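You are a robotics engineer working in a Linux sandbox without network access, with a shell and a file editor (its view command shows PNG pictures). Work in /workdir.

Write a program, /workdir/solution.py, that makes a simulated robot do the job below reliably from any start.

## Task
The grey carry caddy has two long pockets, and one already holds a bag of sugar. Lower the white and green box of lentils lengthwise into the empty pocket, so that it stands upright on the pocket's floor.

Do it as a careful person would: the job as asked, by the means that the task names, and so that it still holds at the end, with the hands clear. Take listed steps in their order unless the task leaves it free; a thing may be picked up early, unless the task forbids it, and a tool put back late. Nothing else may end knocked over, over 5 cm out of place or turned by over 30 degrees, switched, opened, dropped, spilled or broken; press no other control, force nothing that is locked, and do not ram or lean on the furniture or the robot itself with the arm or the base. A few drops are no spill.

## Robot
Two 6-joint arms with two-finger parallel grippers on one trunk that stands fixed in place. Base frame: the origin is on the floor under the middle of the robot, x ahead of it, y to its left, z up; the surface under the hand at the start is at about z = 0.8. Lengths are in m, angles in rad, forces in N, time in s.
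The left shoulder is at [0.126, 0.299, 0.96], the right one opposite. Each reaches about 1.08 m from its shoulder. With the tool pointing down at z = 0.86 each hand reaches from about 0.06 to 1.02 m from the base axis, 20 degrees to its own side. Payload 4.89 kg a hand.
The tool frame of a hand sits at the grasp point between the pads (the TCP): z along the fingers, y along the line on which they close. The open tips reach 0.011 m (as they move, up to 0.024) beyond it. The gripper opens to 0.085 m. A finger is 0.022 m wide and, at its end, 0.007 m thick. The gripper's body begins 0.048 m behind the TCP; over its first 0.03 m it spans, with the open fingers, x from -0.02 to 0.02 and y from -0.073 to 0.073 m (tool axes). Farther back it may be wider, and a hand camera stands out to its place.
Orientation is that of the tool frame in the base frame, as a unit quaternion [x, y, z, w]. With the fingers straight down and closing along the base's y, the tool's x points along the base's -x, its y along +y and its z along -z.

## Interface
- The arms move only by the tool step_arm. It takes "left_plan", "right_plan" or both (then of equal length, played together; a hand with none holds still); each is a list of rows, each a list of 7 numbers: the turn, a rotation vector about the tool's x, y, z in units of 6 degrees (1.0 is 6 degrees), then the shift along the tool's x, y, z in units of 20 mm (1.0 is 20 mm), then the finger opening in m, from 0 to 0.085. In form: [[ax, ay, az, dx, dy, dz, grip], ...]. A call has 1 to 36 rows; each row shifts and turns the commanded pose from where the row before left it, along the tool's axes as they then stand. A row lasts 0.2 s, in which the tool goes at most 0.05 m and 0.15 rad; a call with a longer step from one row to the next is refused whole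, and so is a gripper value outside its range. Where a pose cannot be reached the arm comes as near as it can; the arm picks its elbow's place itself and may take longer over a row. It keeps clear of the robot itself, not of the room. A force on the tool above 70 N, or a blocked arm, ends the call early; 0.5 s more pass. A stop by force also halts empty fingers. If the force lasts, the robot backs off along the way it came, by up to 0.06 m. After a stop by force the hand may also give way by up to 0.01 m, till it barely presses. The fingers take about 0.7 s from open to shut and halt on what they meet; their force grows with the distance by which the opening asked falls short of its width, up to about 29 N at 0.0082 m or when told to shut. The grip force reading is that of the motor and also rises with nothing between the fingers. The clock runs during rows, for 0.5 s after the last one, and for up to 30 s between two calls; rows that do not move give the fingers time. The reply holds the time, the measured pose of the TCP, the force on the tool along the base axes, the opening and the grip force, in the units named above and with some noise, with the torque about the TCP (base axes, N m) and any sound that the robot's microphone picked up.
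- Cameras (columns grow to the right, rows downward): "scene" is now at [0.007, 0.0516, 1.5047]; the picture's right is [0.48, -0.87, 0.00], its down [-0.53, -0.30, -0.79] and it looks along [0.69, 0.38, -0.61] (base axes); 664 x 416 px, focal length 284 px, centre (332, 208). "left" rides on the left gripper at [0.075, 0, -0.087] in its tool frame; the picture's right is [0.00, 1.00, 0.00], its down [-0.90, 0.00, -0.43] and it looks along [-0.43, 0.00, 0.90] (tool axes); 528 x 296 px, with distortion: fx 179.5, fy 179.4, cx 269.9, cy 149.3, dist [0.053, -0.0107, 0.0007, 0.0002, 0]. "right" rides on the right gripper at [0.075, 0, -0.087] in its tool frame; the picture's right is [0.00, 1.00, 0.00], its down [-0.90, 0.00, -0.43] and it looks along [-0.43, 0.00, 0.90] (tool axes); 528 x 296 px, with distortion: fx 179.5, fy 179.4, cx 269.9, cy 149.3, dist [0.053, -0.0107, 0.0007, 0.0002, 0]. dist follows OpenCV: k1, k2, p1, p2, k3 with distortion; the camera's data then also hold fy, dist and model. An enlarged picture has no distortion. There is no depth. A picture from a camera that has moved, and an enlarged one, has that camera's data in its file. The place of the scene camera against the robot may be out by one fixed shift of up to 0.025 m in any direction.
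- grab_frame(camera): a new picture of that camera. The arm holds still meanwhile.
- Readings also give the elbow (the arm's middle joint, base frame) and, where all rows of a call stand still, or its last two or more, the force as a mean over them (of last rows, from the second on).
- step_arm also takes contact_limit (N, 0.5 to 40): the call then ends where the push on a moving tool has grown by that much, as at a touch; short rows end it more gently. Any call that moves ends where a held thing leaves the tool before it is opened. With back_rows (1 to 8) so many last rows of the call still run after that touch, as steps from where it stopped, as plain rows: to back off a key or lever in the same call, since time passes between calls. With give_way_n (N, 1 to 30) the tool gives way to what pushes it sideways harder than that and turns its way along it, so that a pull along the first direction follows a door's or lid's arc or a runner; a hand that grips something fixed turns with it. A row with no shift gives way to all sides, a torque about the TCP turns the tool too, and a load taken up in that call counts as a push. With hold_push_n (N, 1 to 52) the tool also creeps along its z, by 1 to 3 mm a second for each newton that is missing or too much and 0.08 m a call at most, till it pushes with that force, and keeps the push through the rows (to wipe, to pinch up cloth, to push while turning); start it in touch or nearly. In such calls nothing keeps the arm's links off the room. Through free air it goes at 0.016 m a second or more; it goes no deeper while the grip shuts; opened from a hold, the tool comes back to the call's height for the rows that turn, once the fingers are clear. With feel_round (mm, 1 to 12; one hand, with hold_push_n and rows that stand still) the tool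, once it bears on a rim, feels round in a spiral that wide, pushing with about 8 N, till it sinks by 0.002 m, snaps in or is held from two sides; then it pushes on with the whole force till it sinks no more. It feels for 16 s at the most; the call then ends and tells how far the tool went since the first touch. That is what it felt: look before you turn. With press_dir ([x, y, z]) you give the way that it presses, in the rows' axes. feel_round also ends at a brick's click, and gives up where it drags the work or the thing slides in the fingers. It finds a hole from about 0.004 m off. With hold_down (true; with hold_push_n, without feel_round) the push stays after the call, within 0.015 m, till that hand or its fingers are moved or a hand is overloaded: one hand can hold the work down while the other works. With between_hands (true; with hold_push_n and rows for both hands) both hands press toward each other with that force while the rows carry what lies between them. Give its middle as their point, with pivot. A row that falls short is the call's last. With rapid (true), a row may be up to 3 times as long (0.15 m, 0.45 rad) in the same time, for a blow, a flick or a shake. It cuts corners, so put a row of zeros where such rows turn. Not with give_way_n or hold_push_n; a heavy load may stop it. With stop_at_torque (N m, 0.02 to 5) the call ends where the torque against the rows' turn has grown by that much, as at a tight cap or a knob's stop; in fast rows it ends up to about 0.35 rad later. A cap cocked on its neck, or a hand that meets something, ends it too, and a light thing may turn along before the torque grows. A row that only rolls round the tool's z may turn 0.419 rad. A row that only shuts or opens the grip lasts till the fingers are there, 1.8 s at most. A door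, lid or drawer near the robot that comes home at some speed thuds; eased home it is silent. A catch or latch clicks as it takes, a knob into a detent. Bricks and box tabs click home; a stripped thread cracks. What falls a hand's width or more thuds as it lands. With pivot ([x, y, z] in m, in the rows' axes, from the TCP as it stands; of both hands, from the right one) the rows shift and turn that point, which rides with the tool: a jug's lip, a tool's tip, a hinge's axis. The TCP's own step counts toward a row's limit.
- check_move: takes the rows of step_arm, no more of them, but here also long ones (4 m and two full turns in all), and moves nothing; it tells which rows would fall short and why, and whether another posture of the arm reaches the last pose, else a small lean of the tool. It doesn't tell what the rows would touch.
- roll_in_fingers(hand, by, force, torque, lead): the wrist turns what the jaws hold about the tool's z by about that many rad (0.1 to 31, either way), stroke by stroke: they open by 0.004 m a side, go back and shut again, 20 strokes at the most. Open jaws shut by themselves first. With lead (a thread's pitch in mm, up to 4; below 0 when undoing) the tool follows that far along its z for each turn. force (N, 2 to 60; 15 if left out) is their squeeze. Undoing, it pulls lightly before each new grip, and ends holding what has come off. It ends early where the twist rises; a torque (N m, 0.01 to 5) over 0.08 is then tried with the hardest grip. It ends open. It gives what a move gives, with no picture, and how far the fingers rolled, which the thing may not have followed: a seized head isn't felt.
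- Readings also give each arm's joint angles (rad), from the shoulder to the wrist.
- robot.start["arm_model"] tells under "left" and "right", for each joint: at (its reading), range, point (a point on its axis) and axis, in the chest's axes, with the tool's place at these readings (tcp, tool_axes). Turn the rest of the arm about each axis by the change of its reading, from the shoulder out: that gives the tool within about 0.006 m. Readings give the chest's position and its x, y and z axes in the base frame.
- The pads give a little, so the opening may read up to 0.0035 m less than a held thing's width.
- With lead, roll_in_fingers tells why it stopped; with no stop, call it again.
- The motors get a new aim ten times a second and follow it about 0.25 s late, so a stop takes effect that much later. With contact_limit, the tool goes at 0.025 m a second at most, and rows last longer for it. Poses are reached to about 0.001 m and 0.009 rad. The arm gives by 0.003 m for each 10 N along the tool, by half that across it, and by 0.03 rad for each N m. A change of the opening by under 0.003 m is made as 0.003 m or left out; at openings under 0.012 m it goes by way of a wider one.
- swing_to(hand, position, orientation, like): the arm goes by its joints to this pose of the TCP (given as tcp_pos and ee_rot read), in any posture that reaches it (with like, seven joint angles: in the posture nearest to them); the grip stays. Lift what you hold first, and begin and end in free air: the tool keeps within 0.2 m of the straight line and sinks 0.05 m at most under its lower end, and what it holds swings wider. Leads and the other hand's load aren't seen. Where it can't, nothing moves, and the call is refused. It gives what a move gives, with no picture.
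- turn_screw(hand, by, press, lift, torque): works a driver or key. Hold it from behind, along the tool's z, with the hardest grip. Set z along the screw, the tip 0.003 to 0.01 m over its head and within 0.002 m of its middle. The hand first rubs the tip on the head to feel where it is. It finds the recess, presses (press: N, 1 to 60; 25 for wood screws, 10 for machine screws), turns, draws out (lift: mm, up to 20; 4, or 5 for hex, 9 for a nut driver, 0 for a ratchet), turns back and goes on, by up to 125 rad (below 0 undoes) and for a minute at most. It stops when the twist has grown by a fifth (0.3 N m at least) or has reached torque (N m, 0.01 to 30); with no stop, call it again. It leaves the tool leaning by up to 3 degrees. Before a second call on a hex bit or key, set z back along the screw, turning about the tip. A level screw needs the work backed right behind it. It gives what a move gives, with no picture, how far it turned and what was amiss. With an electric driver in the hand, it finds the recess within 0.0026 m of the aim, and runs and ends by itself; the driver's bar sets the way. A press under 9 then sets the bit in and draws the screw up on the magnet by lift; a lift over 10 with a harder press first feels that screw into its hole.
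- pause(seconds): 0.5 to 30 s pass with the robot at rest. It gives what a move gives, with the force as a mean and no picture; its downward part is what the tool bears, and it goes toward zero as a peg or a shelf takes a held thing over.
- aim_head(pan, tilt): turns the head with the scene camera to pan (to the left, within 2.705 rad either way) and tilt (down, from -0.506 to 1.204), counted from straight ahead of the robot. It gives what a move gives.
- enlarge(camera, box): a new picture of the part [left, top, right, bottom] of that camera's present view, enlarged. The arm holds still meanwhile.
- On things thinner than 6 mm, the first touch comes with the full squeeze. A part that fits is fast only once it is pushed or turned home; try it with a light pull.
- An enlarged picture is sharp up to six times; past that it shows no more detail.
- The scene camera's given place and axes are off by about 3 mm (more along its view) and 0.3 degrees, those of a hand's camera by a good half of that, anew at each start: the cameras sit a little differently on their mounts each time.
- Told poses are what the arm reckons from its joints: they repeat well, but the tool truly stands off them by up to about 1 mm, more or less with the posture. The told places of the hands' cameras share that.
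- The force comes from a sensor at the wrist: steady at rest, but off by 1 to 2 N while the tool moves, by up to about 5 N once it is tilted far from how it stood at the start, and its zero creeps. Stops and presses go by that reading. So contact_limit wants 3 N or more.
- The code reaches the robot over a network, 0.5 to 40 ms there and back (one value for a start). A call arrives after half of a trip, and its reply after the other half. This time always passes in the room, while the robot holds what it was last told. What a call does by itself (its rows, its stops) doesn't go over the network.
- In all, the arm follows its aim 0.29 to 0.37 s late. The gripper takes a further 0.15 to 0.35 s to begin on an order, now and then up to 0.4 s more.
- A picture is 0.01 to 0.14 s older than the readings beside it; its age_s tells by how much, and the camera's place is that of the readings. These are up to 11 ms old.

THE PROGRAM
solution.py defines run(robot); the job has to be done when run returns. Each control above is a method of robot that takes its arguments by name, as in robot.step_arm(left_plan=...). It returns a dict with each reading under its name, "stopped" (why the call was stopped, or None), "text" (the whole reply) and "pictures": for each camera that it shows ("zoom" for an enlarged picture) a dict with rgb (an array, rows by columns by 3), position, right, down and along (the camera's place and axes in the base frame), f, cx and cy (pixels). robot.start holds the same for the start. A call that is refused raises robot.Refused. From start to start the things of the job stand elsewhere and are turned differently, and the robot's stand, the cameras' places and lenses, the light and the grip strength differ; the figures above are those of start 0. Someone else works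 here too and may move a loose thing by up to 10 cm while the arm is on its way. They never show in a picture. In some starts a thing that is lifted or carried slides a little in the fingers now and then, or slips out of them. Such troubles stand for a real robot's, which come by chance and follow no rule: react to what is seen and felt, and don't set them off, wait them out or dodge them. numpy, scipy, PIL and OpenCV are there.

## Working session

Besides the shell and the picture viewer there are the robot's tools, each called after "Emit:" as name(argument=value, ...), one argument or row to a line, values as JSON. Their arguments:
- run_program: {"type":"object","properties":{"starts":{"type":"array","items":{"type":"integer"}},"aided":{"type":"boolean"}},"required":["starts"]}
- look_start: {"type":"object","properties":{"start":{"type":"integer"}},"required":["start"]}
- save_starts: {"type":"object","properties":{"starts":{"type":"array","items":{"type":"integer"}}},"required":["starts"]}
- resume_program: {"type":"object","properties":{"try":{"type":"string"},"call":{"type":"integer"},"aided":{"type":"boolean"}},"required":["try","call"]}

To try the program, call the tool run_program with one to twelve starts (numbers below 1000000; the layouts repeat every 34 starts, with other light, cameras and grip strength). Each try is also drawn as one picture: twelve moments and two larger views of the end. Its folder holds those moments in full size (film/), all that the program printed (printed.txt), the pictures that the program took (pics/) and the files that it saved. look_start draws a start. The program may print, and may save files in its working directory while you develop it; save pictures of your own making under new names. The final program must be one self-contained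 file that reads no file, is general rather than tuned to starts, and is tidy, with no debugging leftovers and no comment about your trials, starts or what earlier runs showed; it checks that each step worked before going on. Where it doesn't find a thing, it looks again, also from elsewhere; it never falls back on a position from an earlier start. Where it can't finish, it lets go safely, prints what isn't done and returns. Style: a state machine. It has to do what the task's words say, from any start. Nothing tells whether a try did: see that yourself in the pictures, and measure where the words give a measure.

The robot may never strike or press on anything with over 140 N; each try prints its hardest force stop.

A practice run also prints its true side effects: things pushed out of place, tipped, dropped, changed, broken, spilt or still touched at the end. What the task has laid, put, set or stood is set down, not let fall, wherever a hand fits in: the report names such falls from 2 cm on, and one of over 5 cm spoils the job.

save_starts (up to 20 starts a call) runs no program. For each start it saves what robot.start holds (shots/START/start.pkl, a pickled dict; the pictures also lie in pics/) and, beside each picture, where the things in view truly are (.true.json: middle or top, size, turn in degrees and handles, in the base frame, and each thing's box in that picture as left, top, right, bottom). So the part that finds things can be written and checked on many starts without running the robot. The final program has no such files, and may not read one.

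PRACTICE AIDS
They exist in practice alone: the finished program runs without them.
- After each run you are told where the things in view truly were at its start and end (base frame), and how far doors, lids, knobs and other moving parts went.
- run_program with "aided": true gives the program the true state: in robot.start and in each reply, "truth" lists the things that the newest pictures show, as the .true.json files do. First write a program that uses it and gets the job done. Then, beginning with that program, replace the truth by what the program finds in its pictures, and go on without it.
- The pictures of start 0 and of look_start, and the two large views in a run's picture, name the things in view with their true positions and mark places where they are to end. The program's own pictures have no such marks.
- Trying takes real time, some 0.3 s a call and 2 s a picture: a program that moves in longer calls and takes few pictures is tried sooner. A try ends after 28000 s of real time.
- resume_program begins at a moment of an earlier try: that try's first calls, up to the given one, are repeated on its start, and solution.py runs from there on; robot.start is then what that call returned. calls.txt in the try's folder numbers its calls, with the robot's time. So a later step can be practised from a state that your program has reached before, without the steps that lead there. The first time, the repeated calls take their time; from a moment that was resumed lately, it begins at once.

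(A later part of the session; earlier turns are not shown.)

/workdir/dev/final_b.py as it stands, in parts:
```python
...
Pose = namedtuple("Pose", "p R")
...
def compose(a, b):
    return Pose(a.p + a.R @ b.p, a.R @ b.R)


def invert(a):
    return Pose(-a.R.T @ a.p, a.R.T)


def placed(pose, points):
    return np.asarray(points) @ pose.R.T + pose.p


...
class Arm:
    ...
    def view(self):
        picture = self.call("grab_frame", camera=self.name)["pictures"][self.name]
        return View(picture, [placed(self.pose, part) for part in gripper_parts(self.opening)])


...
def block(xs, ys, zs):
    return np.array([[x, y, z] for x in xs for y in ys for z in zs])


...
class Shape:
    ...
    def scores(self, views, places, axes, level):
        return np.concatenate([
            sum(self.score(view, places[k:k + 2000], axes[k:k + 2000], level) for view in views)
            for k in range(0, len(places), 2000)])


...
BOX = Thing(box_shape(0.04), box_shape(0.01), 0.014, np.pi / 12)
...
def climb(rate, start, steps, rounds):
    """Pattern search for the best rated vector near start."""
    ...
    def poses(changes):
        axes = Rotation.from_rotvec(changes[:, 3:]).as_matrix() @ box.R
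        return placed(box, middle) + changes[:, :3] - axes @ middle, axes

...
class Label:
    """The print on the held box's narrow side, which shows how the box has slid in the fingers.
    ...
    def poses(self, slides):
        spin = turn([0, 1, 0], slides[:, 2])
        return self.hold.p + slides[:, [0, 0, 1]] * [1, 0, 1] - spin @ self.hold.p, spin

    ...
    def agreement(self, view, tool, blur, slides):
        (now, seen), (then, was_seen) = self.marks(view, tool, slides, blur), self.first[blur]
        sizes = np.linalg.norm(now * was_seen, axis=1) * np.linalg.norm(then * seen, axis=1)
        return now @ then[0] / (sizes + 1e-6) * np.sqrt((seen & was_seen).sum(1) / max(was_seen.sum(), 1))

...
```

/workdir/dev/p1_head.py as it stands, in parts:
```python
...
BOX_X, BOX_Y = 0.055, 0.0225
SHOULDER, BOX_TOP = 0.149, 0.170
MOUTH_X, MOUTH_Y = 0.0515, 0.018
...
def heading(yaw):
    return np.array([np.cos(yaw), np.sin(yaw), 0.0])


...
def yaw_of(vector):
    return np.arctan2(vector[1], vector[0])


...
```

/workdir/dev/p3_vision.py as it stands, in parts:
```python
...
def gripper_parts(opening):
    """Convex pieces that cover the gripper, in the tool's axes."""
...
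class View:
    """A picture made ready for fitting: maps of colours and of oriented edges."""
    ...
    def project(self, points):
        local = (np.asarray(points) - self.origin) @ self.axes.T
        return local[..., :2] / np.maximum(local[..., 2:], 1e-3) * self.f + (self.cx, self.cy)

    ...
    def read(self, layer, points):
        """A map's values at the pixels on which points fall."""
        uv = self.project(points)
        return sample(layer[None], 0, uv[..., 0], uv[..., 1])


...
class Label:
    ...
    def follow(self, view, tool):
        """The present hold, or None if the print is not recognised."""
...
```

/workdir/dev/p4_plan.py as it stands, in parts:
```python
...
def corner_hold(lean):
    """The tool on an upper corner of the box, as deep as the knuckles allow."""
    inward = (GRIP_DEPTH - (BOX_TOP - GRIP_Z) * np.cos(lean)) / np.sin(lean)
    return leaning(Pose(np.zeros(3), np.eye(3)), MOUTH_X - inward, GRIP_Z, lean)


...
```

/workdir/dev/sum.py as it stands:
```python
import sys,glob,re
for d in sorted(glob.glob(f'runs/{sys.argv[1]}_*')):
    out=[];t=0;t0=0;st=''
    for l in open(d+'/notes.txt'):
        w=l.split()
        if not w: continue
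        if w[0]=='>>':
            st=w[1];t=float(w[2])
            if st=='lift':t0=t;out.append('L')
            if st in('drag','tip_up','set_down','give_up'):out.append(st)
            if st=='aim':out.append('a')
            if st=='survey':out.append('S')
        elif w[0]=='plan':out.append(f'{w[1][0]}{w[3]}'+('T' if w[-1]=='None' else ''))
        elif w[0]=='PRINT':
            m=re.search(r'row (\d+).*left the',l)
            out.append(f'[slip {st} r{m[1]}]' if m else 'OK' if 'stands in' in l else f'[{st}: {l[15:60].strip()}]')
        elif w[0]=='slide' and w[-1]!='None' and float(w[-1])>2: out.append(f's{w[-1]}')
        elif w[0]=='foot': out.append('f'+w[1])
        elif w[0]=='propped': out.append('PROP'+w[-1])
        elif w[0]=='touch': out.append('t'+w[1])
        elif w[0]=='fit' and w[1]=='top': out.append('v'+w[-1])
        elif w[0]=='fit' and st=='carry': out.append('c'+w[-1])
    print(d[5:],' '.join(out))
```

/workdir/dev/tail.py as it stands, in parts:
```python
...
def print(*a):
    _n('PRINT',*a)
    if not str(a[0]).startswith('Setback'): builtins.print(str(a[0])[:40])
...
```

Emit:
run_program(
  starts=[183,184,186,187,189,190,191,194,195,196,201,261],
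)

```text
start 183: the program ran to its end; ended at 135 s after 76 calls; force stops 0; side effects: none; picture: runs/037_start183/film.png
truly, at the start (base frame, m): lentils box middle [0.572, -0.155, 0.885], turned 6.0 degrees; cereal bowl middle [0.608, -0.424, 0.834], turned -135.0 degrees; trivet middle [0.796, -0.244, 0.809], turned -135.0 degrees; tumbler middle [0.47, -0.491, 0.846], turned -135.0 degrees; lid middle [0.728, -0.587, 0.859], turned -45.0 degrees; kitchen timer dial middle [0.559, -0.587, 0.848], turned to 0.0 degrees (shut 0.0, open 355.0); food box middle [0.728, -0.587, 0.83], turned -45.0 degrees; sponge middle [0.827, -0.092, 0.816]; kitchen timer middle [0.559, -0.587, 0.817], turned -135.0 degrees; pasta bowl middle [0.941, -0.431, 0.822], turned -135.0 degrees; bag of sugar middle [0.835, 0.225, 0.873], turned -135.0 degrees; cutlery drawer middle [0.679, -0.113, 0.685], slid to 0.0 (shut 0.0, open 0.33); serving spoon middle [0.842, -0.551, 0.811], turned -45.0 degrees
truly, at the end (base frame, m): lentils box middle [0.865, 0.073, 0.889], turned 45.0 degrees; sponge middle [0.827, -0.092, 0.816]
truly, parts that move: kitchen timer dial turns from 0 (shut) to 355 (open) degrees: 0 at the start, 0 to 0 on the way, 0 at the end; cutlery drawer slides from 0 (shut) to 330 (open) mm: 0 at the start, 0 to 0 on the way, 0 at the end; small plate knob turns from 0 (shut) to -250 (open) degrees: -0 at the start, -0 to -0 on the way, -0 at the end
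The box of lentils stands in the pocket.

start 184: the program ran to its end; ended at 99 s after 56 calls; force stops 0; side effects: none; picture: runs/037_start184/film.png
truly, at the start (base frame, m): lentils box middle [0.479, -0.364, 0.885], turned -25.0 degrees; cereal bowl middle [0.644, -0.459, 0.834], turned -135.0 degrees; tumbler middle [0.506, -0.527, 0.846], turned -135.0 degrees; kitchen timer dial middle [0.594, -0.622, 0.848], turned to 0.0 degrees (shut 0.0, open 355.0); kitchen timer middle [0.594, -0.622, 0.817], turned -135.0 degrees; lid middle [0.764, -0.622, 0.859], turned -45.0 degrees; food box middle [0.764, -0.622, 0.83], turned -45.0 degrees; trivet middle [0.831, -0.279, 0.809], turned -135.0 degrees
truly, at the end (base frame, m): lentils box middle [0.893, 0.029, 0.889], turned 46.0 degrees; sponge middle [0.863, -0.127, 0.816]
truly, parts that move: kitchen timer dial turns from 0 (shut) to 355 (open) degrees: 0 at the start, 0 to 0 on the way, 0 at the end; cutlery drawer slides from 0 (shut) to 330 (open) mm: 0 at the start, 0 to 0 on the way, 0 at the end; small plate knob turns from 0 (shut) to -250 (open) degrees: -0 at the start, -0 to -0 on the way, -0 at the end
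The box of lentils stands in the pocket.

start 186: the program ran to its end; ended at 64 s after 33 calls; force stops 0; side effects: none; picture: runs/037_start186/film.png
truly, at the start (base frame, m): lentils box middle [0.607, -0.288, 0.885], turned 142.0 degrees; cereal bowl middle [0.644, -0.459, 0.834], turned -135.0 degrees; tumbler middle [0.506, -0.527, 0.846], turned -135.0 degrees; trivet middle [0.831, -0.279, 0.809], turned -135.0 degrees; kitchen timer dial middle [0.594, -0.622, 0.848], turned to 0.0 degrees (shut 0.0, open 355.0); kitchen timer middle [0.594, -0.622, 0.817], turned -135.0 degrees; lid middle [0.764, -0.622, 0.859], turned -45.0 degrees; bag of sugar middle [0.871, 0.19, 0.873], turned -135.0 degrees; food box middle [0.764, -0.622, 0.83], turned -45.0 degrees; sponge middle [0.863, -0.127, 0.816]; carry caddy middle [0.912, 0.149, 0.905], turned -135.0 degrees; cutlery drawer middle [0.715, -0.149, 0.685], slid to 0.0 (shut 0.0, open 0.33)
truly, at the end (base frame, m): lentils box middle [0.899, 0.036, 0.889], turned -135.0 degrees; sponge middle [0.863, -0.127, 0.816]
truly, parts that move: kitchen timer dial turns from 0 (shut) to 355 (open) degrees: 0 at the start, 0 to 0 on the way, 0 at the end; cutlery drawer slides from 0 (shut) to 330 (open) mm: 0 at the start, 0 to 0 on the way, 0 at the end; small plate knob turns from 0 (shut) to -250 (open) degrees: -0 at the start, -0 to -0 on the way, -0 at the end
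The box of lentils stands in the pocket.

start 187: the program ran to its end; ended at 167 s after 95 calls; force stops 0; side effects: none; picture: runs/037_start187/film.png
truly, at the start (base frame, m): lentils box middle [0.663, -0.224, 0.885], turned 12.0 degrees; cereal bowl middle [0.644, -0.459, 0.834], turned -135.0 degrees; tumbler middle [0.506, -0.527, 0.846], turned -135.0 degrees; kitchen timer dial middle [0.594, -0.622, 0.848], turned to 0.0 degrees (shut 0.0, open 355.0); bag of sugar middle [0.871, 0.19, 0.873], turned -135.0 degrees; kitchen timer middle [0.594, -0.622, 0.817], turned -135.0 degrees; trivet middle [0.831, -0.279, 0.809], turned -135.0 degrees; carry caddy middle [0.912, 0.149, 0.905], turned -135.0 degrees
truly, at the end (base frame, m): lentils box middle [0.902, 0.039, 0.889], turned 45.0 degrees; sponge middle [0.863, -0.127, 0.816]
truly, parts that move: kitchen timer dial turns from 0 (shut) to 355 (open) degrees: 0 at the start, 0 to 0 on the way, 0 at the end; cutlery drawer slides from 0 (shut) to 330 (open) mm: 0 at the start, 0 to 0 on the way, 0 at the end; small plate knob turns from 0 (shut) to -250 (open) degrees: -0 at the start, -0 to -0 on the way, -0 at the end
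The box of lentils stands in the pocket.

start 189: the program ran to its end; ended at 65 s after 33 calls; force stops 0; side effects: none; picture: runs/037_start189/film.png
truly, at the start (base frame, m): lentils box middle [0.564, -0.259, 0.885], turned 126.0 degrees; cereal bowl middle [0.644, -0.459, 0.834], turned -135.0 degrees; trivet middle [0.831, -0.279, 0.809], turned -135.0 degrees; sponge middle [0.863, -0.127, 0.816]; tumbler middle [0.506, -0.527, 0.846], turned -135.0 degrees; lid middle [0.764, -0.622, 0.859], turned -45.0 degrees; kitchen timer dial middle [0.594, -0.622, 0.848], turned to 0.0 degrees (shut 0.0, open 355.0); cutlery drawer middle [0.715, -0.149, 0.685], slid to 0.0 (shut 0.0, open 0.33); food box middle [0.764, -0.622, 0.83], turned -45.0 degrees; kitchen timer middle [0.594, -0.622, 0.817], turned -135.0 degrees; pasta bowl middle [0.976, -0.467, 0.822], turned -135.0 degrees; bag of sugar middle [0.871, 0.19, 0.873], turned -135.0 degrees; carry caddy middle [0.912, 0.149, 0.905], turned -135.0 degrees
truly, at the end (base frame, m): lentils box middle [0.901, 0.041, 0.889], turned -135.0 degrees; sponge middle [0.863, -0.127, 0.816]
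truly, parts that move: kitchen timer dial turns from 0 (shut) to 355 (open) degrees: 0 at the start, 0 to 0 on the way, 0 at the end; cutlery drawer slides from 0 (shut) to 330 (open) mm: 0 at the start, 0 to 0 on the way, 0 at the end; small plate knob turns from 0 (shut) to -250 (open) degrees: -0 at the start, -0 to -0 on the way, -0 at the end
The box of lentils stands in the pocket.

start 190: the program ran to its end; ended at 62 s after 33 calls; force stops 0; side effects: none; picture: runs/037_start190/film.png
truly, at the start (base frame, m): lentils box middle [0.593, -0.189, 0.885], turned 14.0 degrees; cereal bowl middle [0.679, -0.424, 0.834], turned -135.0 degrees; tumbler middle [0.541, -0.491, 0.846], turned -135.0 degrees; trivet middle [0.866, -0.244, 0.809], turned -135.0 degrees; kitchen timer dial middle [0.629, -0.587, 0.848], turned to 0.0 degrees (shut 0.0, open 355.0); kitchen timer middle [0.629, -0.587, 0.817], turned -135.0 degrees; lid middle [0.799, -0.587, 0.859], turned -45.0 degrees; food box middle [0.799, -0.587, 0.83], turned -45.0 degrees; sponge middle [0.898, -0.092, 0.816]
truly, at the end (base frame, m): lentils box middle [0.936, 0.073, 0.889], turned 44.0 degrees; sponge middle [0.898, -0.092, 0.816]
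truly, parts that move: kitchen timer dial turns from 0 (shut) to 355 (open) degrees: 0 at the start, 0 to 0 on the way, 0 at the end; cutlery drawer slides from 0 (shut) to 330 (open) mm: 0 at the start, 0 to 0 on the way, 0 at the end; small plate knob turns from 0 (shut) to -250 (open) degrees: -0 at the start, -0 to -0 on the way, -0 at the end
The box of lentils stands in the pocket.

start 191: the program ran to its end; ended at 62 s after 33 calls; force stops 0; side effects: none; picture: runs/037_start191/film.png
truly, at the start (base frame, m): lentils box middle [0.616, -0.313, 0.885], turned 7.0 degrees; cereal bowl middle [0.679, -0.495, 0.834], turned -135.0 degrees; tumbler middle [0.541, -0.562, 0.846], turned -135.0 degrees; trivet middle [0.866, -0.315, 0.809], turned -135.0 degrees; kitchen timer dial middle [0.629, -0.658, 0.848], turned to 0.0 degrees (shut 0.0, open 355.0); kitchen timer middle [0.629, -0.658, 0.817], turned -135.0 degrees; lid middle [0.799, -0.658, 0.859], turned -45.0 degrees; bag of sugar middle [0.906, 0.155, 0.873], turned -135.0 degrees
truly, at the end (base frame, m): lentils box middle [0.937, 0.001, 0.889], turned 45.0 degrees; sponge middle [0.898, -0.163, 0.816]
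truly, parts that move: kitchen timer dial turns from 0 (shut) to 355 (open) degrees: 0 at the start, 0 to 0 on the way, 0 at the end; cutlery drawer slides from 0 (shut) to 330 (open) mm: 0 at the start, 0 to 0 on the way, 0 at the end; small plate knob turns from 0 (shut) to -250 (open) degrees: -0 at the start, -0 to -0 on the way, -0 at the end
The box of lentils stands in the pocket.

start 194: the program ran to its end; ended at 97 s after 53 calls; force stops 0; side effects: none; picture: runs/037_start194/film.png
truly, at the start (base frame, m): lentils box middle [0.668, -0.085, 0.885], turned -158.0 degrees; trivet middle [0.866, -0.315, 0.809], turned -135.0 degrees; cereal bowl middle [0.679, -0.495, 0.834], turned -135.0 degrees; sponge middle [0.898, -0.163, 0.816]; tumbler middle [0.541, -0.562, 0.846], turned -135.0 degrees; cutlery drawer middle [0.75, -0.184, 0.685], slid to 0.0 (shut 0.0, open 0.33); kitchen timer dial middle [0.629, -0.658, 0.848], turned to 0.0 degrees (shut 0.0, open 355.0); lid middle [0.799, -0.658, 0.859], turned -45.0 degrees; kitchen timer middle [0.629, -0.658, 0.817], turned -135.0 degrees; food box middle [0.799, -0.658, 0.83], turned -45.0 degrees; pasta bowl middle [1.011, -0.502, 0.822], turned -135.0 degrees
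truly, at the end (base frame, m): lentils box middle [0.937, 0.002, 0.889], turned -135.0 degrees; sponge middle [0.898, -0.163, 0.816]
truly, parts that move: cutlery drawer slides from 0 (shut) to 330 (open) mm: 0 at the start, 0 to 0 on the way, 0 at the end; kitchen timer dial turns from 0 (shut) to 355 (open) degrees: 0 at the start, 0 to 0 on the way, 0 at the end; small plate knob turns from 0 (shut) to -250 (open) degrees: -0 at the start, -0 to -0 on the way, -0 at the end
The box of lentils stands in the pocket.

start 195: the program ran to its end; ended at 66 s after 33 calls; force stops 0; side effects: none; picture: runs/037_start195/film.png
truly, at the start (base frame, m): lentils box middle [0.525, 0.03, 0.885], turned -133.0 degrees; bag of sugar middle [0.432, 0.7, 0.873], turned -90.0 degrees; carry caddy middle [0.49, 0.7, 0.905], turned -90.0 degrees; sponge middle [0.65, 0.47, 0.816]; tumbler middle [0.68, -0.065, 0.846], turned -90.0 degrees; cereal bowl middle [0.73, 0.08, 0.834], turned -90.0 degrees; cutlery drawer middle [0.561, 0.35, 0.685], slid to 0.0 (shut 0.0, open 0.33); kitchen timer dial middle [0.81, -0.07, 0.848], turned to 0.0 degrees (shut 0.0, open 355.0)
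truly, at the end (base frame, m): lentils box middle [0.554, 0.615, 0.889], turned -89.0 degrees; sponge middle [0.65, 0.47, 0.816]
truly, parts that move: cutlery drawer slides from 0 (shut) to 330 (open) mm: 0 at the start, 0 to 0 on the way, 0 at the end; kitchen timer dial turns from 0 (shut) to 355 (open) degrees: 0 at the start, 0 to 0 on the way, 0 at the end; small plate knob turns from 0 (shut) to -250 (open) degrees: -0 at the start, -0 to -0 on the way, -0 at the end
The box of lentils stands in the pocket.

start 196: the program ran to its end; ended at 65 s after 33 calls; force stops 0; side effects: none; picture: runs/037_start196/film.png
truly, at the start (base frame, m): lentils box middle [0.552, -0.197, 0.885], turned 165.0 degrees; cereal bowl middle [0.679, -0.424, 0.834], turned -135.0 degrees; tumbler middle [0.541, -0.491, 0.846], turned -135.0 degrees; trivet middle [0.866, -0.244, 0.809], turned -135.0 degrees
truly, at the end (base frame, m): lentils box middle [0.935, 0.071, 0.889], turned -135.0 degrees; sponge middle [0.898, -0.092, 0.816]
truly, parts that move: cutlery drawer slides from 0 (shut) to 330 (open) mm: 0 at the start, 0 to 0 on the way, 0 at the end; kitchen timer dial turns from 0 (shut) to 355 (open) degrees: 0 at the start, 0 to 0 on the way, 0 at the end; small plate knob turns from 0 (shut) to -250 (open) degrees: -0 at the start, -0 to -0 on the way, -0 at the end
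The box of lentils stands in the pocket.

start 201: the program ran to its end; ended at 69 s after 33 calls; force stops 0; side effects: none; picture: runs/037_start201/film.png
truly, at the start (base frame, m): lentils box middle [0.453, -0.211, 0.885], turned 43.0 degrees; bag of sugar middle [0.835, 0.225, 0.873], turned -135.0 degrees; cereal bowl middle [0.608, -0.424, 0.834], turned -135.0 degrees; carry caddy middle [0.877, 0.184, 0.905], turned -135.0 degrees; tumbler middle [0.47, -0.491, 0.846], turned -135.0 degrees; trivet middle [0.795, -0.244, 0.809], turned -135.0 degrees; sponge middle [0.827, -0.092, 0.816]; kitchen timer dial middle [0.559, -0.587, 0.848], turned to 0.0 degrees (shut 0.0, open 355.0); cutlery drawer middle [0.679, -0.114, 0.685], slid to 0.0 (shut 0.0, open 0.33); kitchen timer middle [0.559, -0.587, 0.817], turned -135.0 degrees
truly, at the end (base frame, m): lentils box middle [0.868, 0.073, 0.889], turned -134.0 degrees; sponge middle [0.827, -0.092, 0.816]
truly, parts that move: kitchen timer dial turns from 0 (shut) to 355 (open) degrees: 0 at the start, 0 to 0 on the way, 0 at the end; cutlery drawer slides from 0 (shut) to 330 (open) mm: 0 at the start, 0 to 0 on the way, 0 at the end; small plate knob turns from 0 (shut) to -250 (open) degrees: -0 at the start, -0 to -0 on the way, -0 at the end
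The box of lentils stands in the pocket.

start 261: the program ran to its end; ended at 150 s after 69 calls; force stops 0; side effects: none; picture: runs/037_start261/film.png
truly, at the start (base frame, m): lentils box middle [0.444, -0.182, 0.824], turned -46.0 degrees; caddy top [0.918, 0.143, 0.804], turned -135.0 degrees; cereal bowl middle [0.608, -0.424, 0.834], turned -135.0 degrees; bag of sugar middle [0.835, 0.225, 0.873], turned -135.0 degrees; trivet middle [0.796, -0.244, 0.809], turned -135.0 degrees; carry caddy middle [0.877, 0.184, 0.905], turned -135.0 degrees; sponge middle [0.827, -0.092, 0.816]; tumbler middle [0.47, -0.491, 0.846], turned -135.0 degrees; lid middle [0.728, -0.587, 0.859], turned -45.0 degrees; kitchen timer dial middle [0.559, -0.587, 0.848], turned to 0.0 degrees (shut 0.0, open 355.0); kitchen timer middle [0.559, -0.587, 0.817], turned -135.0 degrees; cutlery drawer middle [0.679, -0.113, 0.685], slid to 0.0 (shut 0.0, open 0.33); food box middle [0.728, -0.587, 0.83], turned -45.0 degrees; pasta bowl middle [0.941, -0.431, 0.822], turned -135.0 degrees
truly, at the end (base frame, m): lentils box middle [0.863, 0.074, 0.889], turned 46.0 degrees; sponge middle [0.827, -0.092, 0.816]
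truly, parts that move: kitchen timer dial turns from 0 (shut) to 355 (open) degrees: 0 at the start, 0 to 0 on the way, 0 at the end; cutlery drawer slides from 0 (shut) to 330 (open) mm: 0 at the start, 0 to 0 on the way, 0 at the end; small plate knob turns from 0 (shut) to -250 (open) degrees: -0 at the start, -0 to -0 on the way, -0 at the end
The box of lentils stands in the pocket.
```

```bash
cd /workdir; python dev/sum.py 037
```

```text
037_start183 S l50 a L [slip lift r7] S r50 a L s12.9 [lift: the box has slid too far in the fingers.] set_down t27.2 r50 a r45 a L s4.3 c0.41 s3.7 t0.8 v0.37 OK
037_start184 S r30 a L [lift: the box has slid too far in the fingers.] set_down t-1.7 r50 a L s2.6 s3.7 c0.38 s3.4 t14.9 v0.37 OK
037_start186 S r50 a L c0.37 t0.4 v0.35 OK
037_start187 S r50 a L [slip lift r9] S r50 a L s11.7 [lift: the box has slid too far in the fingers.] set_down t23.0 r50 a r50 a L [slip carry r5] S r50 a L c0.41 t2.5 v0.37 OK
037_start189 S r50 a L c0.41 t1.2 v0.38 OK
037_start190 S r50 a L c0.41 t0.7 v0.39 OK
037_start191 S r50 a L c0.39 t0.8 v0.4 OK
037_start194 S r50 a L [lift: the box has slid too far in the fingers.] set_down t3.1 r50 a L c0.4 t2.0 v0.4 OK
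037_start195 S l50 a L c0.41 s4.0 t0.8 v0.43 OK
037_start196 S r50 a L c0.37 t0.3 v0.32 OK
037_start201 S l50 a L c0.4 t0.2 v0.45 OK
037_start261 S l90T a PROP3 drag S l40T a tip_up S l50 a L c0.4 t0.4 v0.44 OK
```

```bash
cd /workdir; for s in 183 187 184; do echo == $s; grep -E "stopped|PRINT|slide|touch|plan|>> (lift|set_down|lower|carry)" runs/037_start$s/notes.txt | sed 's/the force on the tool changed.* z /touch z /' | cut -c1-150; done; ls runs/037_start183/pics | head -40
```

```text
== 183
   plan left lean 50 (0.5718,-0.1529,0.8000,5.7) rest (0.5718,-0.1529,0.8000,5.7) caddy (0.8779,0.1869,0.8000,44.9)
>> lift 30.6 left op 0.0472
   stopped stopped in row 7 (left hand): the held thing left the tool; the commanded pose is now the measured one z 1.057 op 0.0071
PRINT Setback: stopped in row 7 (left hand): the held thing left the tool; the commanded pose is now the measured one.
   plan right lean 50 (0.5175,-0.1617,0.8000,6.2) rest (0.5175,-0.1617,0.8000,6.2) caddy (0.8779,0.1869,0.8000,44.9)
>> lift 66.4 right op 0.0472
   slide [26.8  0.  13.9] 12.9
PRINT Setback: the box has slid too far in the fingers.
>> set_down 73.6 right op 0.0472
   stopped stopped in row 8 (right hand): touch z 0.98 op 0.0472
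   stopped stopped in row 2 (right hand): touch z 0.98 op 0.0472
   touch 27.2
   plan right lean 50 (0.5645,-0.1916,0.8000,9.8) rest (0.5645,-0.1916,0.8000,9.8) caddy (0.8779,0.1869,0.8000,44.9)
   plan right lean 45 (0.5372,-0.1895,0.8000,10.4) rest (0.5372,-0.1895,0.8000,10.4) caddy (0.8779,0.1869,0.8000,44.9)
>> lift 104.9 right op 0.0472
   slide [ 0.5  0.  -0.3] 0.3
>> carry 110.2 right op 0.0472
   slide [-2.7  0.   2.6] 4.3
>> lower 113.5 right op 0.0472
   slide [-1.7  0.   2.6] 3.7
   stopped stopped in row 11 (right hand): touch z 0.946 op 0.0472
   touch 0.8
PRINT The box of lentils stands in the pocket.
== 187
   plan right lean 50 (0.6649,-0.2250,0.8000,13.9) rest (0.6649,-0.2250,0.8000,13.9) caddy (0.9146,0.1543,0.8000,45.0)
>> lift 30.1 right op 0.0472
   stopped stopped in row 9 (right hand): the held thing left the tool; the commanded pose is now the measured one z 1.098 op 0.0368
PRINT Setback: stopped in row 9 (right hand): the held thing left the tool; the commanded pose is now the measured one.
   plan right lean 50 (0.6497,-0.1434,0.8000,10.4) rest (0.6497,-0.1434,0.8000,10.4) caddy (0.9146,0.1543,0.8000,45.0)
>> lift 64.5 right op 0.0472
   slide [24.3 -0.  16.1] 11.7
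PRINT Setback: the box has slid too far in the fingers.
>> set_down 72.1 right op 0.0472
   stopped stopped in row 8 (right hand): touch z 0.979 op 0.0472
   stopped stopped in row 2 (right hand): touch z 0.979 op 0.0472
   touch 23.0
   plan right lean 50 (0.6522,-0.1395,0.8000,12.2) rest (0.6522,-0.1395,0.8000,12.2) caddy (0.9146,0.1543,0.8000,45.0)
   plan right lean 50 (0.6283,-0.1392,0.8000,14.0) rest (0.6283,-0.1392,0.8000,14.0) caddy (0.9146,0.1543,0.8000,45.0)
>> lift 102.5 right op 0.0472
   slide [0. 0. 0.] 0.0
>> carry 107.6 right op 0.0472
   stopped stopped in row 5 (right hand): the held thing left the tool; the commanded pose is now the measured one z 1.098 op 0.028
PRINT Setback: stopped in row 5 (right hand): the held thing left the tool; the commanded pose is now the measured one.
   plan right lean 50 (0.6571,-0.1258,0.8000,15.0) rest (0.6571,-0.1258,0.8000,15.0) caddy (0.9146,0.1543,0.8000,45.0)
>> lift 138.2 right op 0.0472
   slide [-0.5  0.   0. ] 0.0
>> carry 143.2 right op 0.0472
   slide [0.4 0.  2.5] 2.0
>> lower 145.6 right op 0.0472
   slide [0.4 0.  3. ] 2.0
   stopped stopped in row 11 (right hand): touch z 0.948 op 0.0472
   touch 2.5
PRINT The box of lentils stands in the pocket.
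== 184
   plan right lean 30 (0.4838,-0.3608,0.8000,-23.9) rest (0.4838,-0.3608,0.8000,-23.9) caddy (0.9126,0.1475,0.8000,45.0)
>> lift 30.0 right op 0.0475
   slide [ 7.3  0.  24.2] 1.7
PRINT Setback: the box has slid too far in the fingers.
>> set_down 37.6 right op 0.0475
   stopped stopped in row 10 (right hand): touch z 0.96 op 0.0475
   touch -1.7
   plan right lean 50 (0.5492,-0.3051,0.8000,-23.0) rest (0.5492,-0.3051,0.8000,-23.0) caddy (0.9126,0.1475,0.8000,45.0)
>> lift 65.2 right op 0.0475
   slide [-1.6  0.   1.2] 2.6
>> carry 70.4 right op 0.0473
   slide [2.  0.  7.9] 3.7
>> lower 73.9 right op 0.0473
   slide [2.5 0.  7.9] 3.4
   stopped stopped in row 8 (right hand): touch z 0.996 op 0.0473
   stopped stopped in row 4 (right hand): touch z 0.966 op 0.0473
   stopped stopped in row 2 (right hand): touch z 0.966 op 0.0473
   touch 14.9
PRINT The box of lentils stands in the pocket.
000_left.json
000_left.png
000_right.json
000_right.png
000_scene.json
000_scene.png
006_left.json
006_left.png
007_right.json
007_right.png
011_left.json
011_left.png
014_left.json
014_left.png
016_left.json
016_left.png
020_left.json
020_left.png
031_left.json
031_left.png
032_right.json
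032_right.png
037_right.json
037_right.png
040_right.json
040_right.png
044_right.json
044_right.png
049_right.json
049_right.png
065_right.json
065_right.png
068_right.json
068_right.png
070_right.json
070_right.png
074_right.json
074_right.png
079_right.json
079_right.png
```

View /workdir/runs/037_start183/film.png

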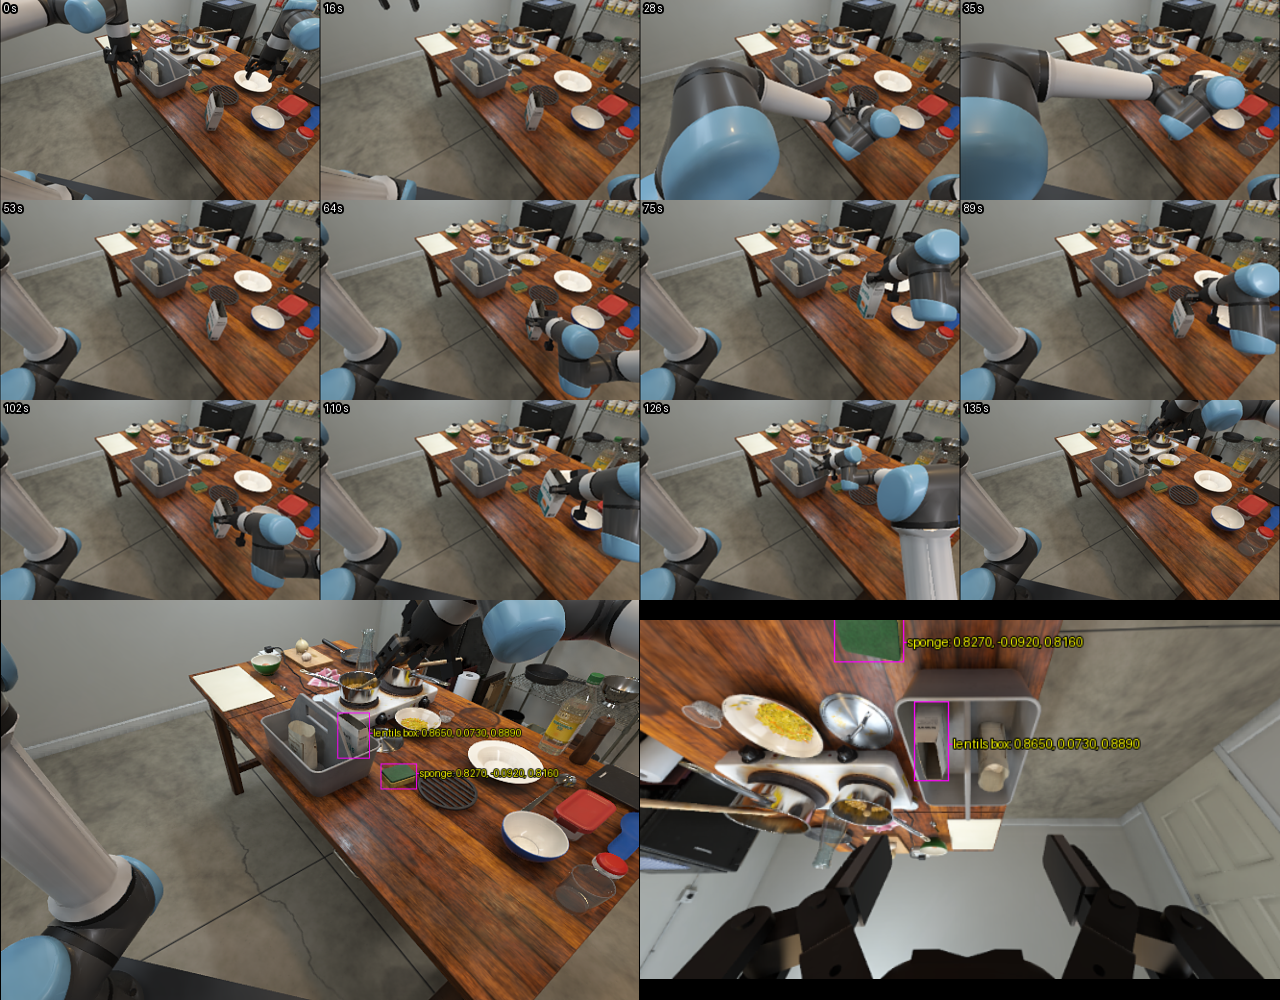

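```bash
cd /workdir; grep -n "grab" runs/037_start187/calls.txt | cut -c1-60 | tr '\n' ';'; python - <<'E'
import pickle,cv2,numpy as np
ims=[]
for s in (183,187):
    L=pickle.load(open(f'runs/037_start{s}/log.pkl','rb'))
    i=[k for k,l in enumerate(L) if l['tag']=='lift'][0]
    print([l['tag'] for l in L])
    ims.append(np.hstack([L[k]['pic']['rgb'] for k in (i-1,i)]))
cv2.imwrite('pics/a.png',np.vstack(ims)[...,::-1])
E
```

```text
4:4 6.0 s grab_frame;5:5 6.1 s grab_frame;9:9 18.3 s grab_frame;11:11 20.7 s grab_frame;13:13 22.9 s grab_frame;16:16 30.1 s grab_frame;25:25 46.0 s grab_frame;26:26 46.1 s grab_frame;29:29 54.9 s grab_frame;31:31 57.0 s grab_frame;34:34 64.5 s grab_frame;38:38 70.6 s grab_frame;51:51 91.5 s grab_frame;53:53 92.8 s grab_frame;55:55 95.0 s grab_frame;58:58 102.5 s grab_frame;62:62 107.6 s grab_frame;69:69 119.6 s grab_frame;70:70 119.6 s grab_frame;73:73 128.5 s grab_frame;75:75 130.7 s grab_frame;78:78 138.2 s grab_frame;82:82 143.3 s grab_frame;84:84 145.7 s grab_frame;86:86 149.2 s grab_frame;95:95 167.0 s grab_frame;['survey', 'survey', 'inspect', 'aim', 'approach', 'grasp', 'survey', 'survey', 'aim', 'approach', 'grasp', 'lift', 'aim', 'aim', 'approach', 'grasp', 'lift', 'carry', 'lower', 'verify']
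['survey', 'survey', 'inspect', 'aim', 'approach', 'grasp', 'survey', 'survey', 'aim', 'approach', 'grasp', 'lift', 'aim', 'aim', 'approach', 'grasp', 'lift', 'survey', 'survey', 'aim', 'approach', 'grasp', 'lift', 'carry', 'lower', 'verify']
```

View /workdir/pics/a.png

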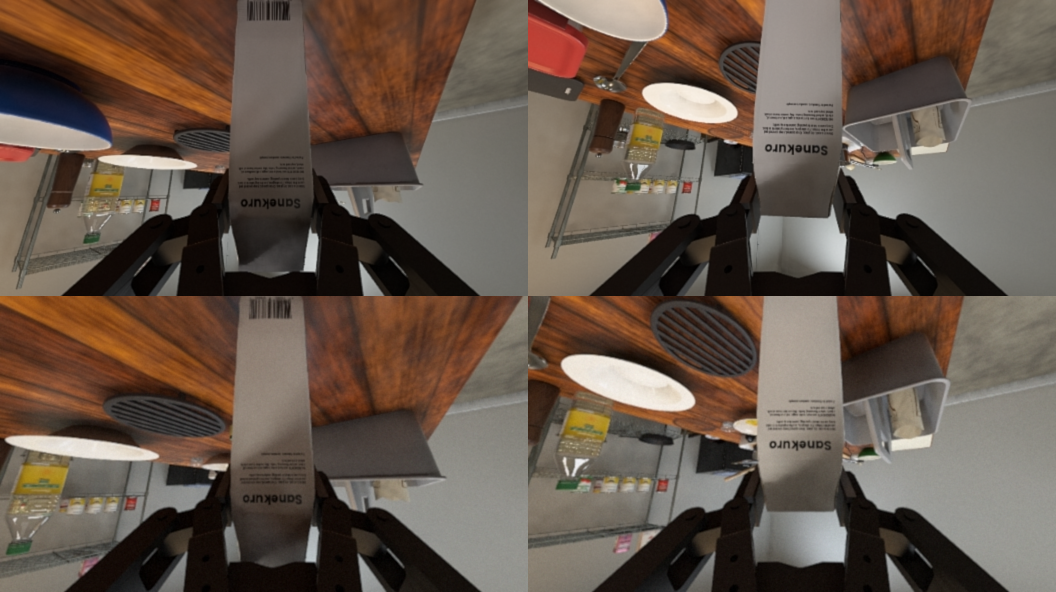

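```bash
cd /workdir; cat dev/t19.py; ls -la dev/slides.pkl
```

```text
import sys,pickle,glob,time,os
exec(''.join(open(f'dev/{p}').read() for p in ('p1_head.py','p2_arm.py','p3_vision.py','p4_plan.py')))
if len(sys.argv)>1: exec(open(sys.argv[1]).read())
def V(l):
    tcp=Pose(*l['tcp']);return View(l['pic'],[placed(tcp,p) for p in gripper_parts(l['opening'])])
if not os.path.exists('dev/slides.pkl'):
    seqs=[]
    for f in sorted(glob.glob('runs/0[123]*/log.pkl')):
        if int(f[5:8])<17: continue
        try: L=pickle.load(open(f,'rb'))
        except Exception: continue
        cur=None
        for l in L:
            b=l.get('truth',{}).get('lentils box')
            if not b or 'opening' not in l: continue
            if l['tag']=='grasp' and abs(l['opening']-HELD_WIDTH)<.002 and b['tilt']<2: cur=[l];seqs.append((f[5:-8],cur))
            elif cur and l['tag'] in('lift','carry','lower') and abs(l['opening']-HELD_WIDTH)<.002: cur.append(l)
            else: cur=None
    pickle.dump([s for s in seqs if len(s[1])>1],open('dev/slides.pkl','wb'))
E=[]
for name,seq in pickle.load(open('dev/slides.pkl','rb')):
    l=seq[0];tcp=Pose(*l['tcp']);b=l['truth']['lentils box']
    if abs(tcp.R[2,2])>.95: continue
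    box=Pose(np.array([*b['centre'][:2],TABLE]),turn(UP,yaw_of(tcp.R[:,2])))
    hold=compose(invert(box),tcp);lab=Label(V(l),tcp,hold)
    for l in seq[1:]:
        tcp=Pose(*l['tcp']);b=l['truth']['lentils box'];h=lab.follow(V(l),tcp)
        if h is None: print(name,l['tag'],'None',b['tilt']);continue
        est=compose(tcp,invert(h));tilt=np.degrees(np.arcsin(est.R[:,2]@heading(yaw_of(tcp.R[:,2]))))
        c=placed(invert(est),b['centre'])-[0,0,.085]
        E.append((b['tilt'],tilt,c[0]*1e3,c[2]*1e3))
        if b['tilt']>=3 or abs(tilt)>2.5: print(name,l['tag'],'true',b['tilt'],'est',round(tilt,1),'centre err',(c*1e3).round(1)[[0,2]])
E=np.array(E);print(len(E),'rms tilt',np.sqrt(np.mean((E[:,0]-abs(E[:,1]))**2)).round(2),'rms c',np.sqrt(np.mean(E[:,2:]**2,0)).round(2))
-rw-r--r-- 1 agent agent 65913761 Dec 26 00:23 dev/slides.pkl
```

```bash
cd /workdir; cat > dev/l1.py <<'E'
import os
LAM=float(os.environ.get('LAM',0.5))
def _follow(self, view, tool):
    box = compose(tool, invert(self.hold))
    def rating(level, blur, slides):
        places, spin = self.poses(slides)
        return self.agreement(view, tool, blur, slides) + LAM * BOX.fine.scores([view], placed(box, places), box.R @ spin, level)
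    rough, fine = partial(rating, 0, 2.5), partial(rating, 2, 0.8)
    steps = np.array([0.004, 0.002, 0.04])
    slides = block(np.arange(-3, 6), np.arange(-15, 4), np.arange(-5, 6)) * steps
    slide, score = max((climb(fine, climb(rough, start, steps / 2, 2)[0], steps / 4, 2)
                        for start in slides[np.argsort(-rough(slides))[:3]]), key=lambda found: found[1])
    score=self.agreement(view,tool,0.8,slide[None])[0]
    places, spin = self.poses(slide[None])
    return compose(invert(Pose(places[0], spin[0])), self.hold) if score > 0.6 else None
Label.follow=_follow
E
python dev/t19.py > /tmp/a0.txt & LAM=1 python dev/t19.py dev/l1.py > /tmp/a1.txt; wait; cat /tmp/a0.txt; echo; cat /tmp/a1.txt
```

```text
024_start6 lower true 5 est 4.5 centre err [-0.5 -0.6]
025_start20 carry true 5 est 3.5 centre err [ 0.2 -1.1]
025_start20 lower true 4 est 2.0 centre err [ 0.1 -2. ]
035_start151 carry true 2 est 3.0 centre err [2.  2.2]
035_start154 carry true 5 est 3.6 centre err [-1.5 -1.8]
035_start154 lower true 3 est 1.6 centre err [-2.5 -1. ]
035_start156 carry true 0 est -6.7 centre err [-5.1 -5.4]
035_start157 lift true 3 est 4.0 centre err [-0.5  1. ]
035_start157 carry true 0 est -7.2 centre err [-6.2 -6. ]
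101 rms tilt 1.15 rms c [1.25 1.09]

024_start6 lower true 5 est 5.6 centre err [-0.4  0.5]
025_start20 carry true 5 est 3.0 centre err [ 1.1 -1.9]
025_start20 lower true 4 est 2.0 centre err [ 0.1 -2. ]
028_start0 lift true 0 est 3.0 centre err [-4.1  4.1]
028_start8 carry true 2 est -5.2 centre err [-4.4 -6.9]
035_start151 carry true 2 est 3.3 centre err [0.7 3.3]
035_start154 carry true 5 est 5.9 centre err [0.6 0.4]
035_start154 lower true 3 est 1.6 centre err [-2.5 -1. ]
035_start156 lift true 2 est -2.7 centre err [-2.4 -4.4]
035_start156 carry true 0 est -5.2 centre err [-4.6 -4.1]
035_start156 lower true 0 est -6.1 centre err [-3. -6.]
035_start157 lift true 3 est 4.0 centre err [-1.  1.]
101 rms tilt 1.17 rms c [1.36 1.5 ]
```

```bash
cd /workdir; cat > dev/t21.py <<'E'
import sys,pickle,glob
exec(''.join(open(f'dev/{p}').read() for p in ('p1_head.py','p2_arm.py','p3_vision.py','p4_plan.py')))
if len(sys.argv)>1: exec(open(sys.argv[1]).read())
def V(l):
    tcp=Pose(*l['tcp']);return View(l['pic'],[placed(tcp,p) for p in gripper_parts(l['opening'])])
ims=[]
for r in ('037_start183','037_start187','037_start184','037_start194','036_start198'):
    L=pickle.load(open(f'runs/{r}/log.pkl','rb'))
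    i=[k for k,l in enumerate(L) if l['tag']=='lift'][0]
    l=L[i-1];tcp=Pose(*l['tcp']);lean=np.arccos(-tcp.R[2,2]);hold=corner_hold(lean)
    lab=Label(V(l),tcp,hold)
    row=[]
    for l,first in ((L[i-1],1),(L[i],0)):
        tcp=Pose(*l['tcp']);v=V(l);h=hold if first else lab.follow(v,tcp)
        im=np.dstack([np.clip((np.exp(v.light)-8)*1.3,0,255)]*3).astype(np.uint8)
        if h is not None:
            est=compose(tcp,invert(h))
            if not first: print(r,((h.p-hold.p)*1e3).round(1),'tilt',np.degrees(np.arcsin(est.R[:,2]@heading(yaw_of(tcp.R[:,2])))).round(1))
            pts=[(-BOX_X,-BOX_Y,0),(-BOX_X,-BOX_Y,SHOULDER),(-MOUTH_X,-MOUTH_Y,BOX_TOP),(-MOUTH_X,MOUTH_Y,BOX_TOP),(-BOX_X,BOX_Y,SHOULDER),(-BOX_X,BOX_Y,0)]
            cv2.polylines(im,[v.project(placed(est,pts)).round().astype(np.int32)],True,(0,0,255),1)
        else: print(r,None)
        row.append(im[:,170:370])
    ims.append(np.vstack(row))
cv2.imwrite('pics/a.png',np.hstack(ims))
E
python dev/t21.py
```

```text
037_start183 [29.3  0.  12. ] tilt -14.0
037_start187 [22.8  0.  17.1] tilt -11.4
037_start184 [ 6.8  0.  24.5] tilt 1.5
037_start194 [13.4  0.  27.8] tilt 1.1
036_start198 [ 4.   0.  23.2] tilt -4.5
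```

View /workdir/pics/a.png

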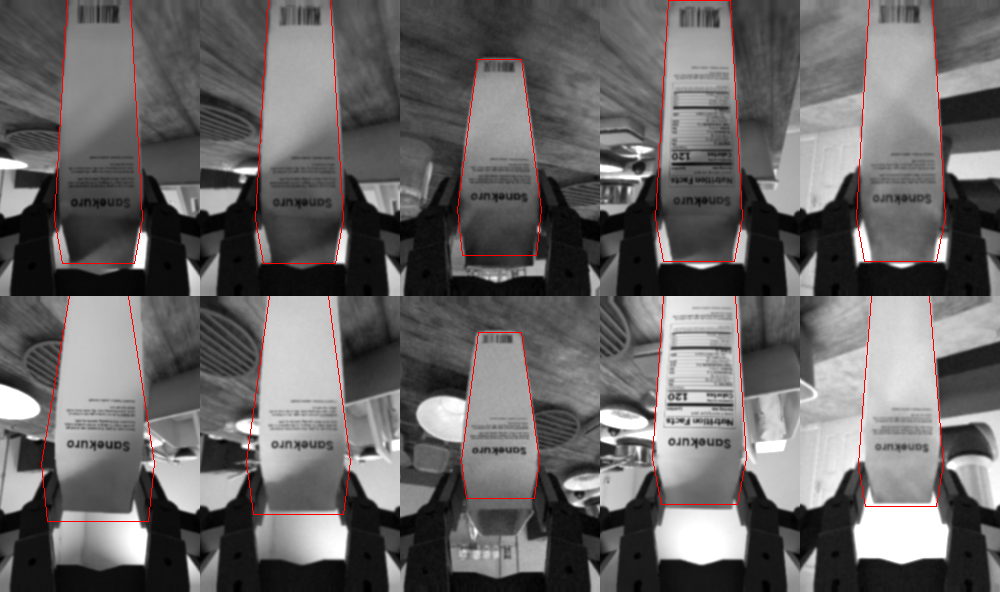

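```bash
cd /workdir; cat > dev/l2.py <<'E'
import os
LAM=float(os.environ.get('LAM',0.5)); LEV=int(os.environ.get('LEV',1)); HW=float(os.environ.get('HW',0.0225))
SIDES = block([-BOX_X], (-HW, HW), np.arange(0.004, 0.146, 0.003))
def _pts(self,tool,slides,P):
    places, spin = self.poses(slides)
    return placed(compose(tool, invert(self.hold)), P @ spin.transpose(0, 2, 1) + places[:, None])
def _follow(self, view, tool):
    def rating(level, blur, slides):
        p=_pts(self,tool,slides,SIDES)
        return self.agreement(view, tool, blur, slides) + LAM * view.read(view.edges[level][0],p).sum(1)/(view.read(view.seen,p).sum(1)+1)
    rough, fine = partial(rating, 0, 2.5), partial(rating, LEV, 0.8)
    steps = np.array([0.004, 0.002, 0.04])
    slides = block(np.arange(-3, 6), np.arange(-15, 4), np.arange(-5, 6)) * steps
    slide, score = max((climb(fine, climb(rough, start, steps / 2, 2)[0], steps / 4, 2)
                        for start in slides[np.argsort(-rough(slides))[:3]]), key=lambda found: found[1])
    score=self.agreement(view,tool,0.8,slide[None])[0]
    if os.environ.get('VERB'): print(round(score,2),end=' ')
    places, spin = self.poses(slide[None])
    return compose(invert(Pose(places[0], spin[0])), self.hold) if score > 0.6 else None
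Label.follow=_follow
E
export OMP_NUM_THREADS=1
(for lam in 0.3 0.7; do for lev in 1 2; do echo LAM $lam LEV $lev; LAM=$lam LEV=$lev python dev/t19.py dev/l2.py | tail -1; done; done) > /tmp/a0.txt &
(for lam in 0.3 0.7; do for lev in 1 2; do echo LAM $lam LEV $lev; VERB=1 LAM=$lam LEV=$lev python dev/t21.py dev/l2.py; done; done) > /tmp/a1.txt; wait; cat /tmp/a0.txt /tmp/a1.txt
```

```text
LAM 0.3 LEV 1
101 rms tilt 0.59 rms c [0.92 0.67]
LAM 0.3 LEV 2
101 rms tilt 0.64 rms c [0.93 0.74]
LAM 0.7 LEV 1
101 rms tilt 0.77 rms c [1.17 1.08]
LAM 0.7 LEV 2
101 rms tilt 0.79 rms c [1.15 0.93]
LAM 0.3 LEV 1
0.84 037_start183 [29.3  0.  12. ] tilt -14.0
0.87 037_start187 [22.8  0.  17.1] tilt -11.4
0.94 037_start184 [ 7.3  0.  24.2] tilt 1.5
0.74 037_start194 [13.4  0.  27.8] tilt 1.1
0.9 036_start198 [ 3.3  0.  23.6] tilt -3.9
LAM 0.3 LEV 2
0.84 037_start183 [29.3  0.  12. ] tilt -14.0
0.87 037_start187 [23.3  0.  16.7] tilt -11.4
0.94 037_start184 [ 7.3  0.  24.2] tilt 1.5
0.74 037_start194 [12.8  0.  28.1] tilt 1.4
0.9 036_start198 [ 3.3  0.  23.6] tilt -3.9
LAM 0.7 LEV 1
0.8 037_start183 [23.4  0.  16.8] tilt -11.7
0.87 037_start187 [23.2  0.  17.1] tilt -11.1
0.94 037_start184 [15.3  0.  18.3] tilt -1.1
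0.74 037_start194 [13.4  0.  27.8] tilt 1.1
0.9 036_start198 [ 3.3  0.  23.6] tilt -3.9
LAM 0.7 LEV 2
0.8 037_start183 [23.4  0.  16.8] tilt -11.7
0.85 037_start187 [17.   0.  21.7] tilt -7.4
0.94 037_start184 [ 7.3  0.  24.2] tilt 1.5
0.74 037_start194 [12.8  0.  28.1] tilt 1.4
0.89 036_start198 [ 3.7  0.  23.6] tilt -3.6
```

```bash
cd /workdir; export OMP_NUM_THREADS=1; sed -e 's/np.arange(-3, 6), np.arange(-15, 4), np.arange(-5, 6)/np.arange(-4, 7), np.arange(-20, 4), np.arange(-5, 9)/' dev/l2.py > dev/l3.py; for lam in 0 0.3 0.7; do echo LAM $lam; VERB=1 LAM=$lam LEV=1 python dev/t21.py dev/l3.py; done
```

```text
LAM 0
0.84 037_start183 [29.3  0.  12. ] tilt -14.0
0.87 037_start187 [22.8  0.  17.1] tilt -11.4
0.94 037_start184 [ 6.8  0.  24.5] tilt 1.5
0.74 037_start194 [20.3  0.  23.6] tilt -2.1
0.9 036_start198 [ 4.   0.  23.2] tilt -4.5
LAM 0.3
0.84 037_start183 [29.3  0.  12. ] tilt -14.0
0.87 037_start187 [22.8  0.  17.1] tilt -11.4
0.94 037_start184 [15.3  0.  18.3] tilt -1.1
0.74 037_start194 [13.4  0.  27.8] tilt 1.1
0.9 036_start198 [ 3.3  0.  23.6] tilt -3.9
LAM 0.7
0.8 037_start183 [23.4  0.  16.8] tilt -11.7
0.87 037_start187 [23.2  0.  17.1] tilt -11.1
0.94 037_start184 [15.3  0.  18.3] tilt -1.1
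0.74 037_start194 [13.4  0.  27.8] tilt 1.1
0.9 036_start198 [ 3.3  0.  23.6] tilt -3.9
```

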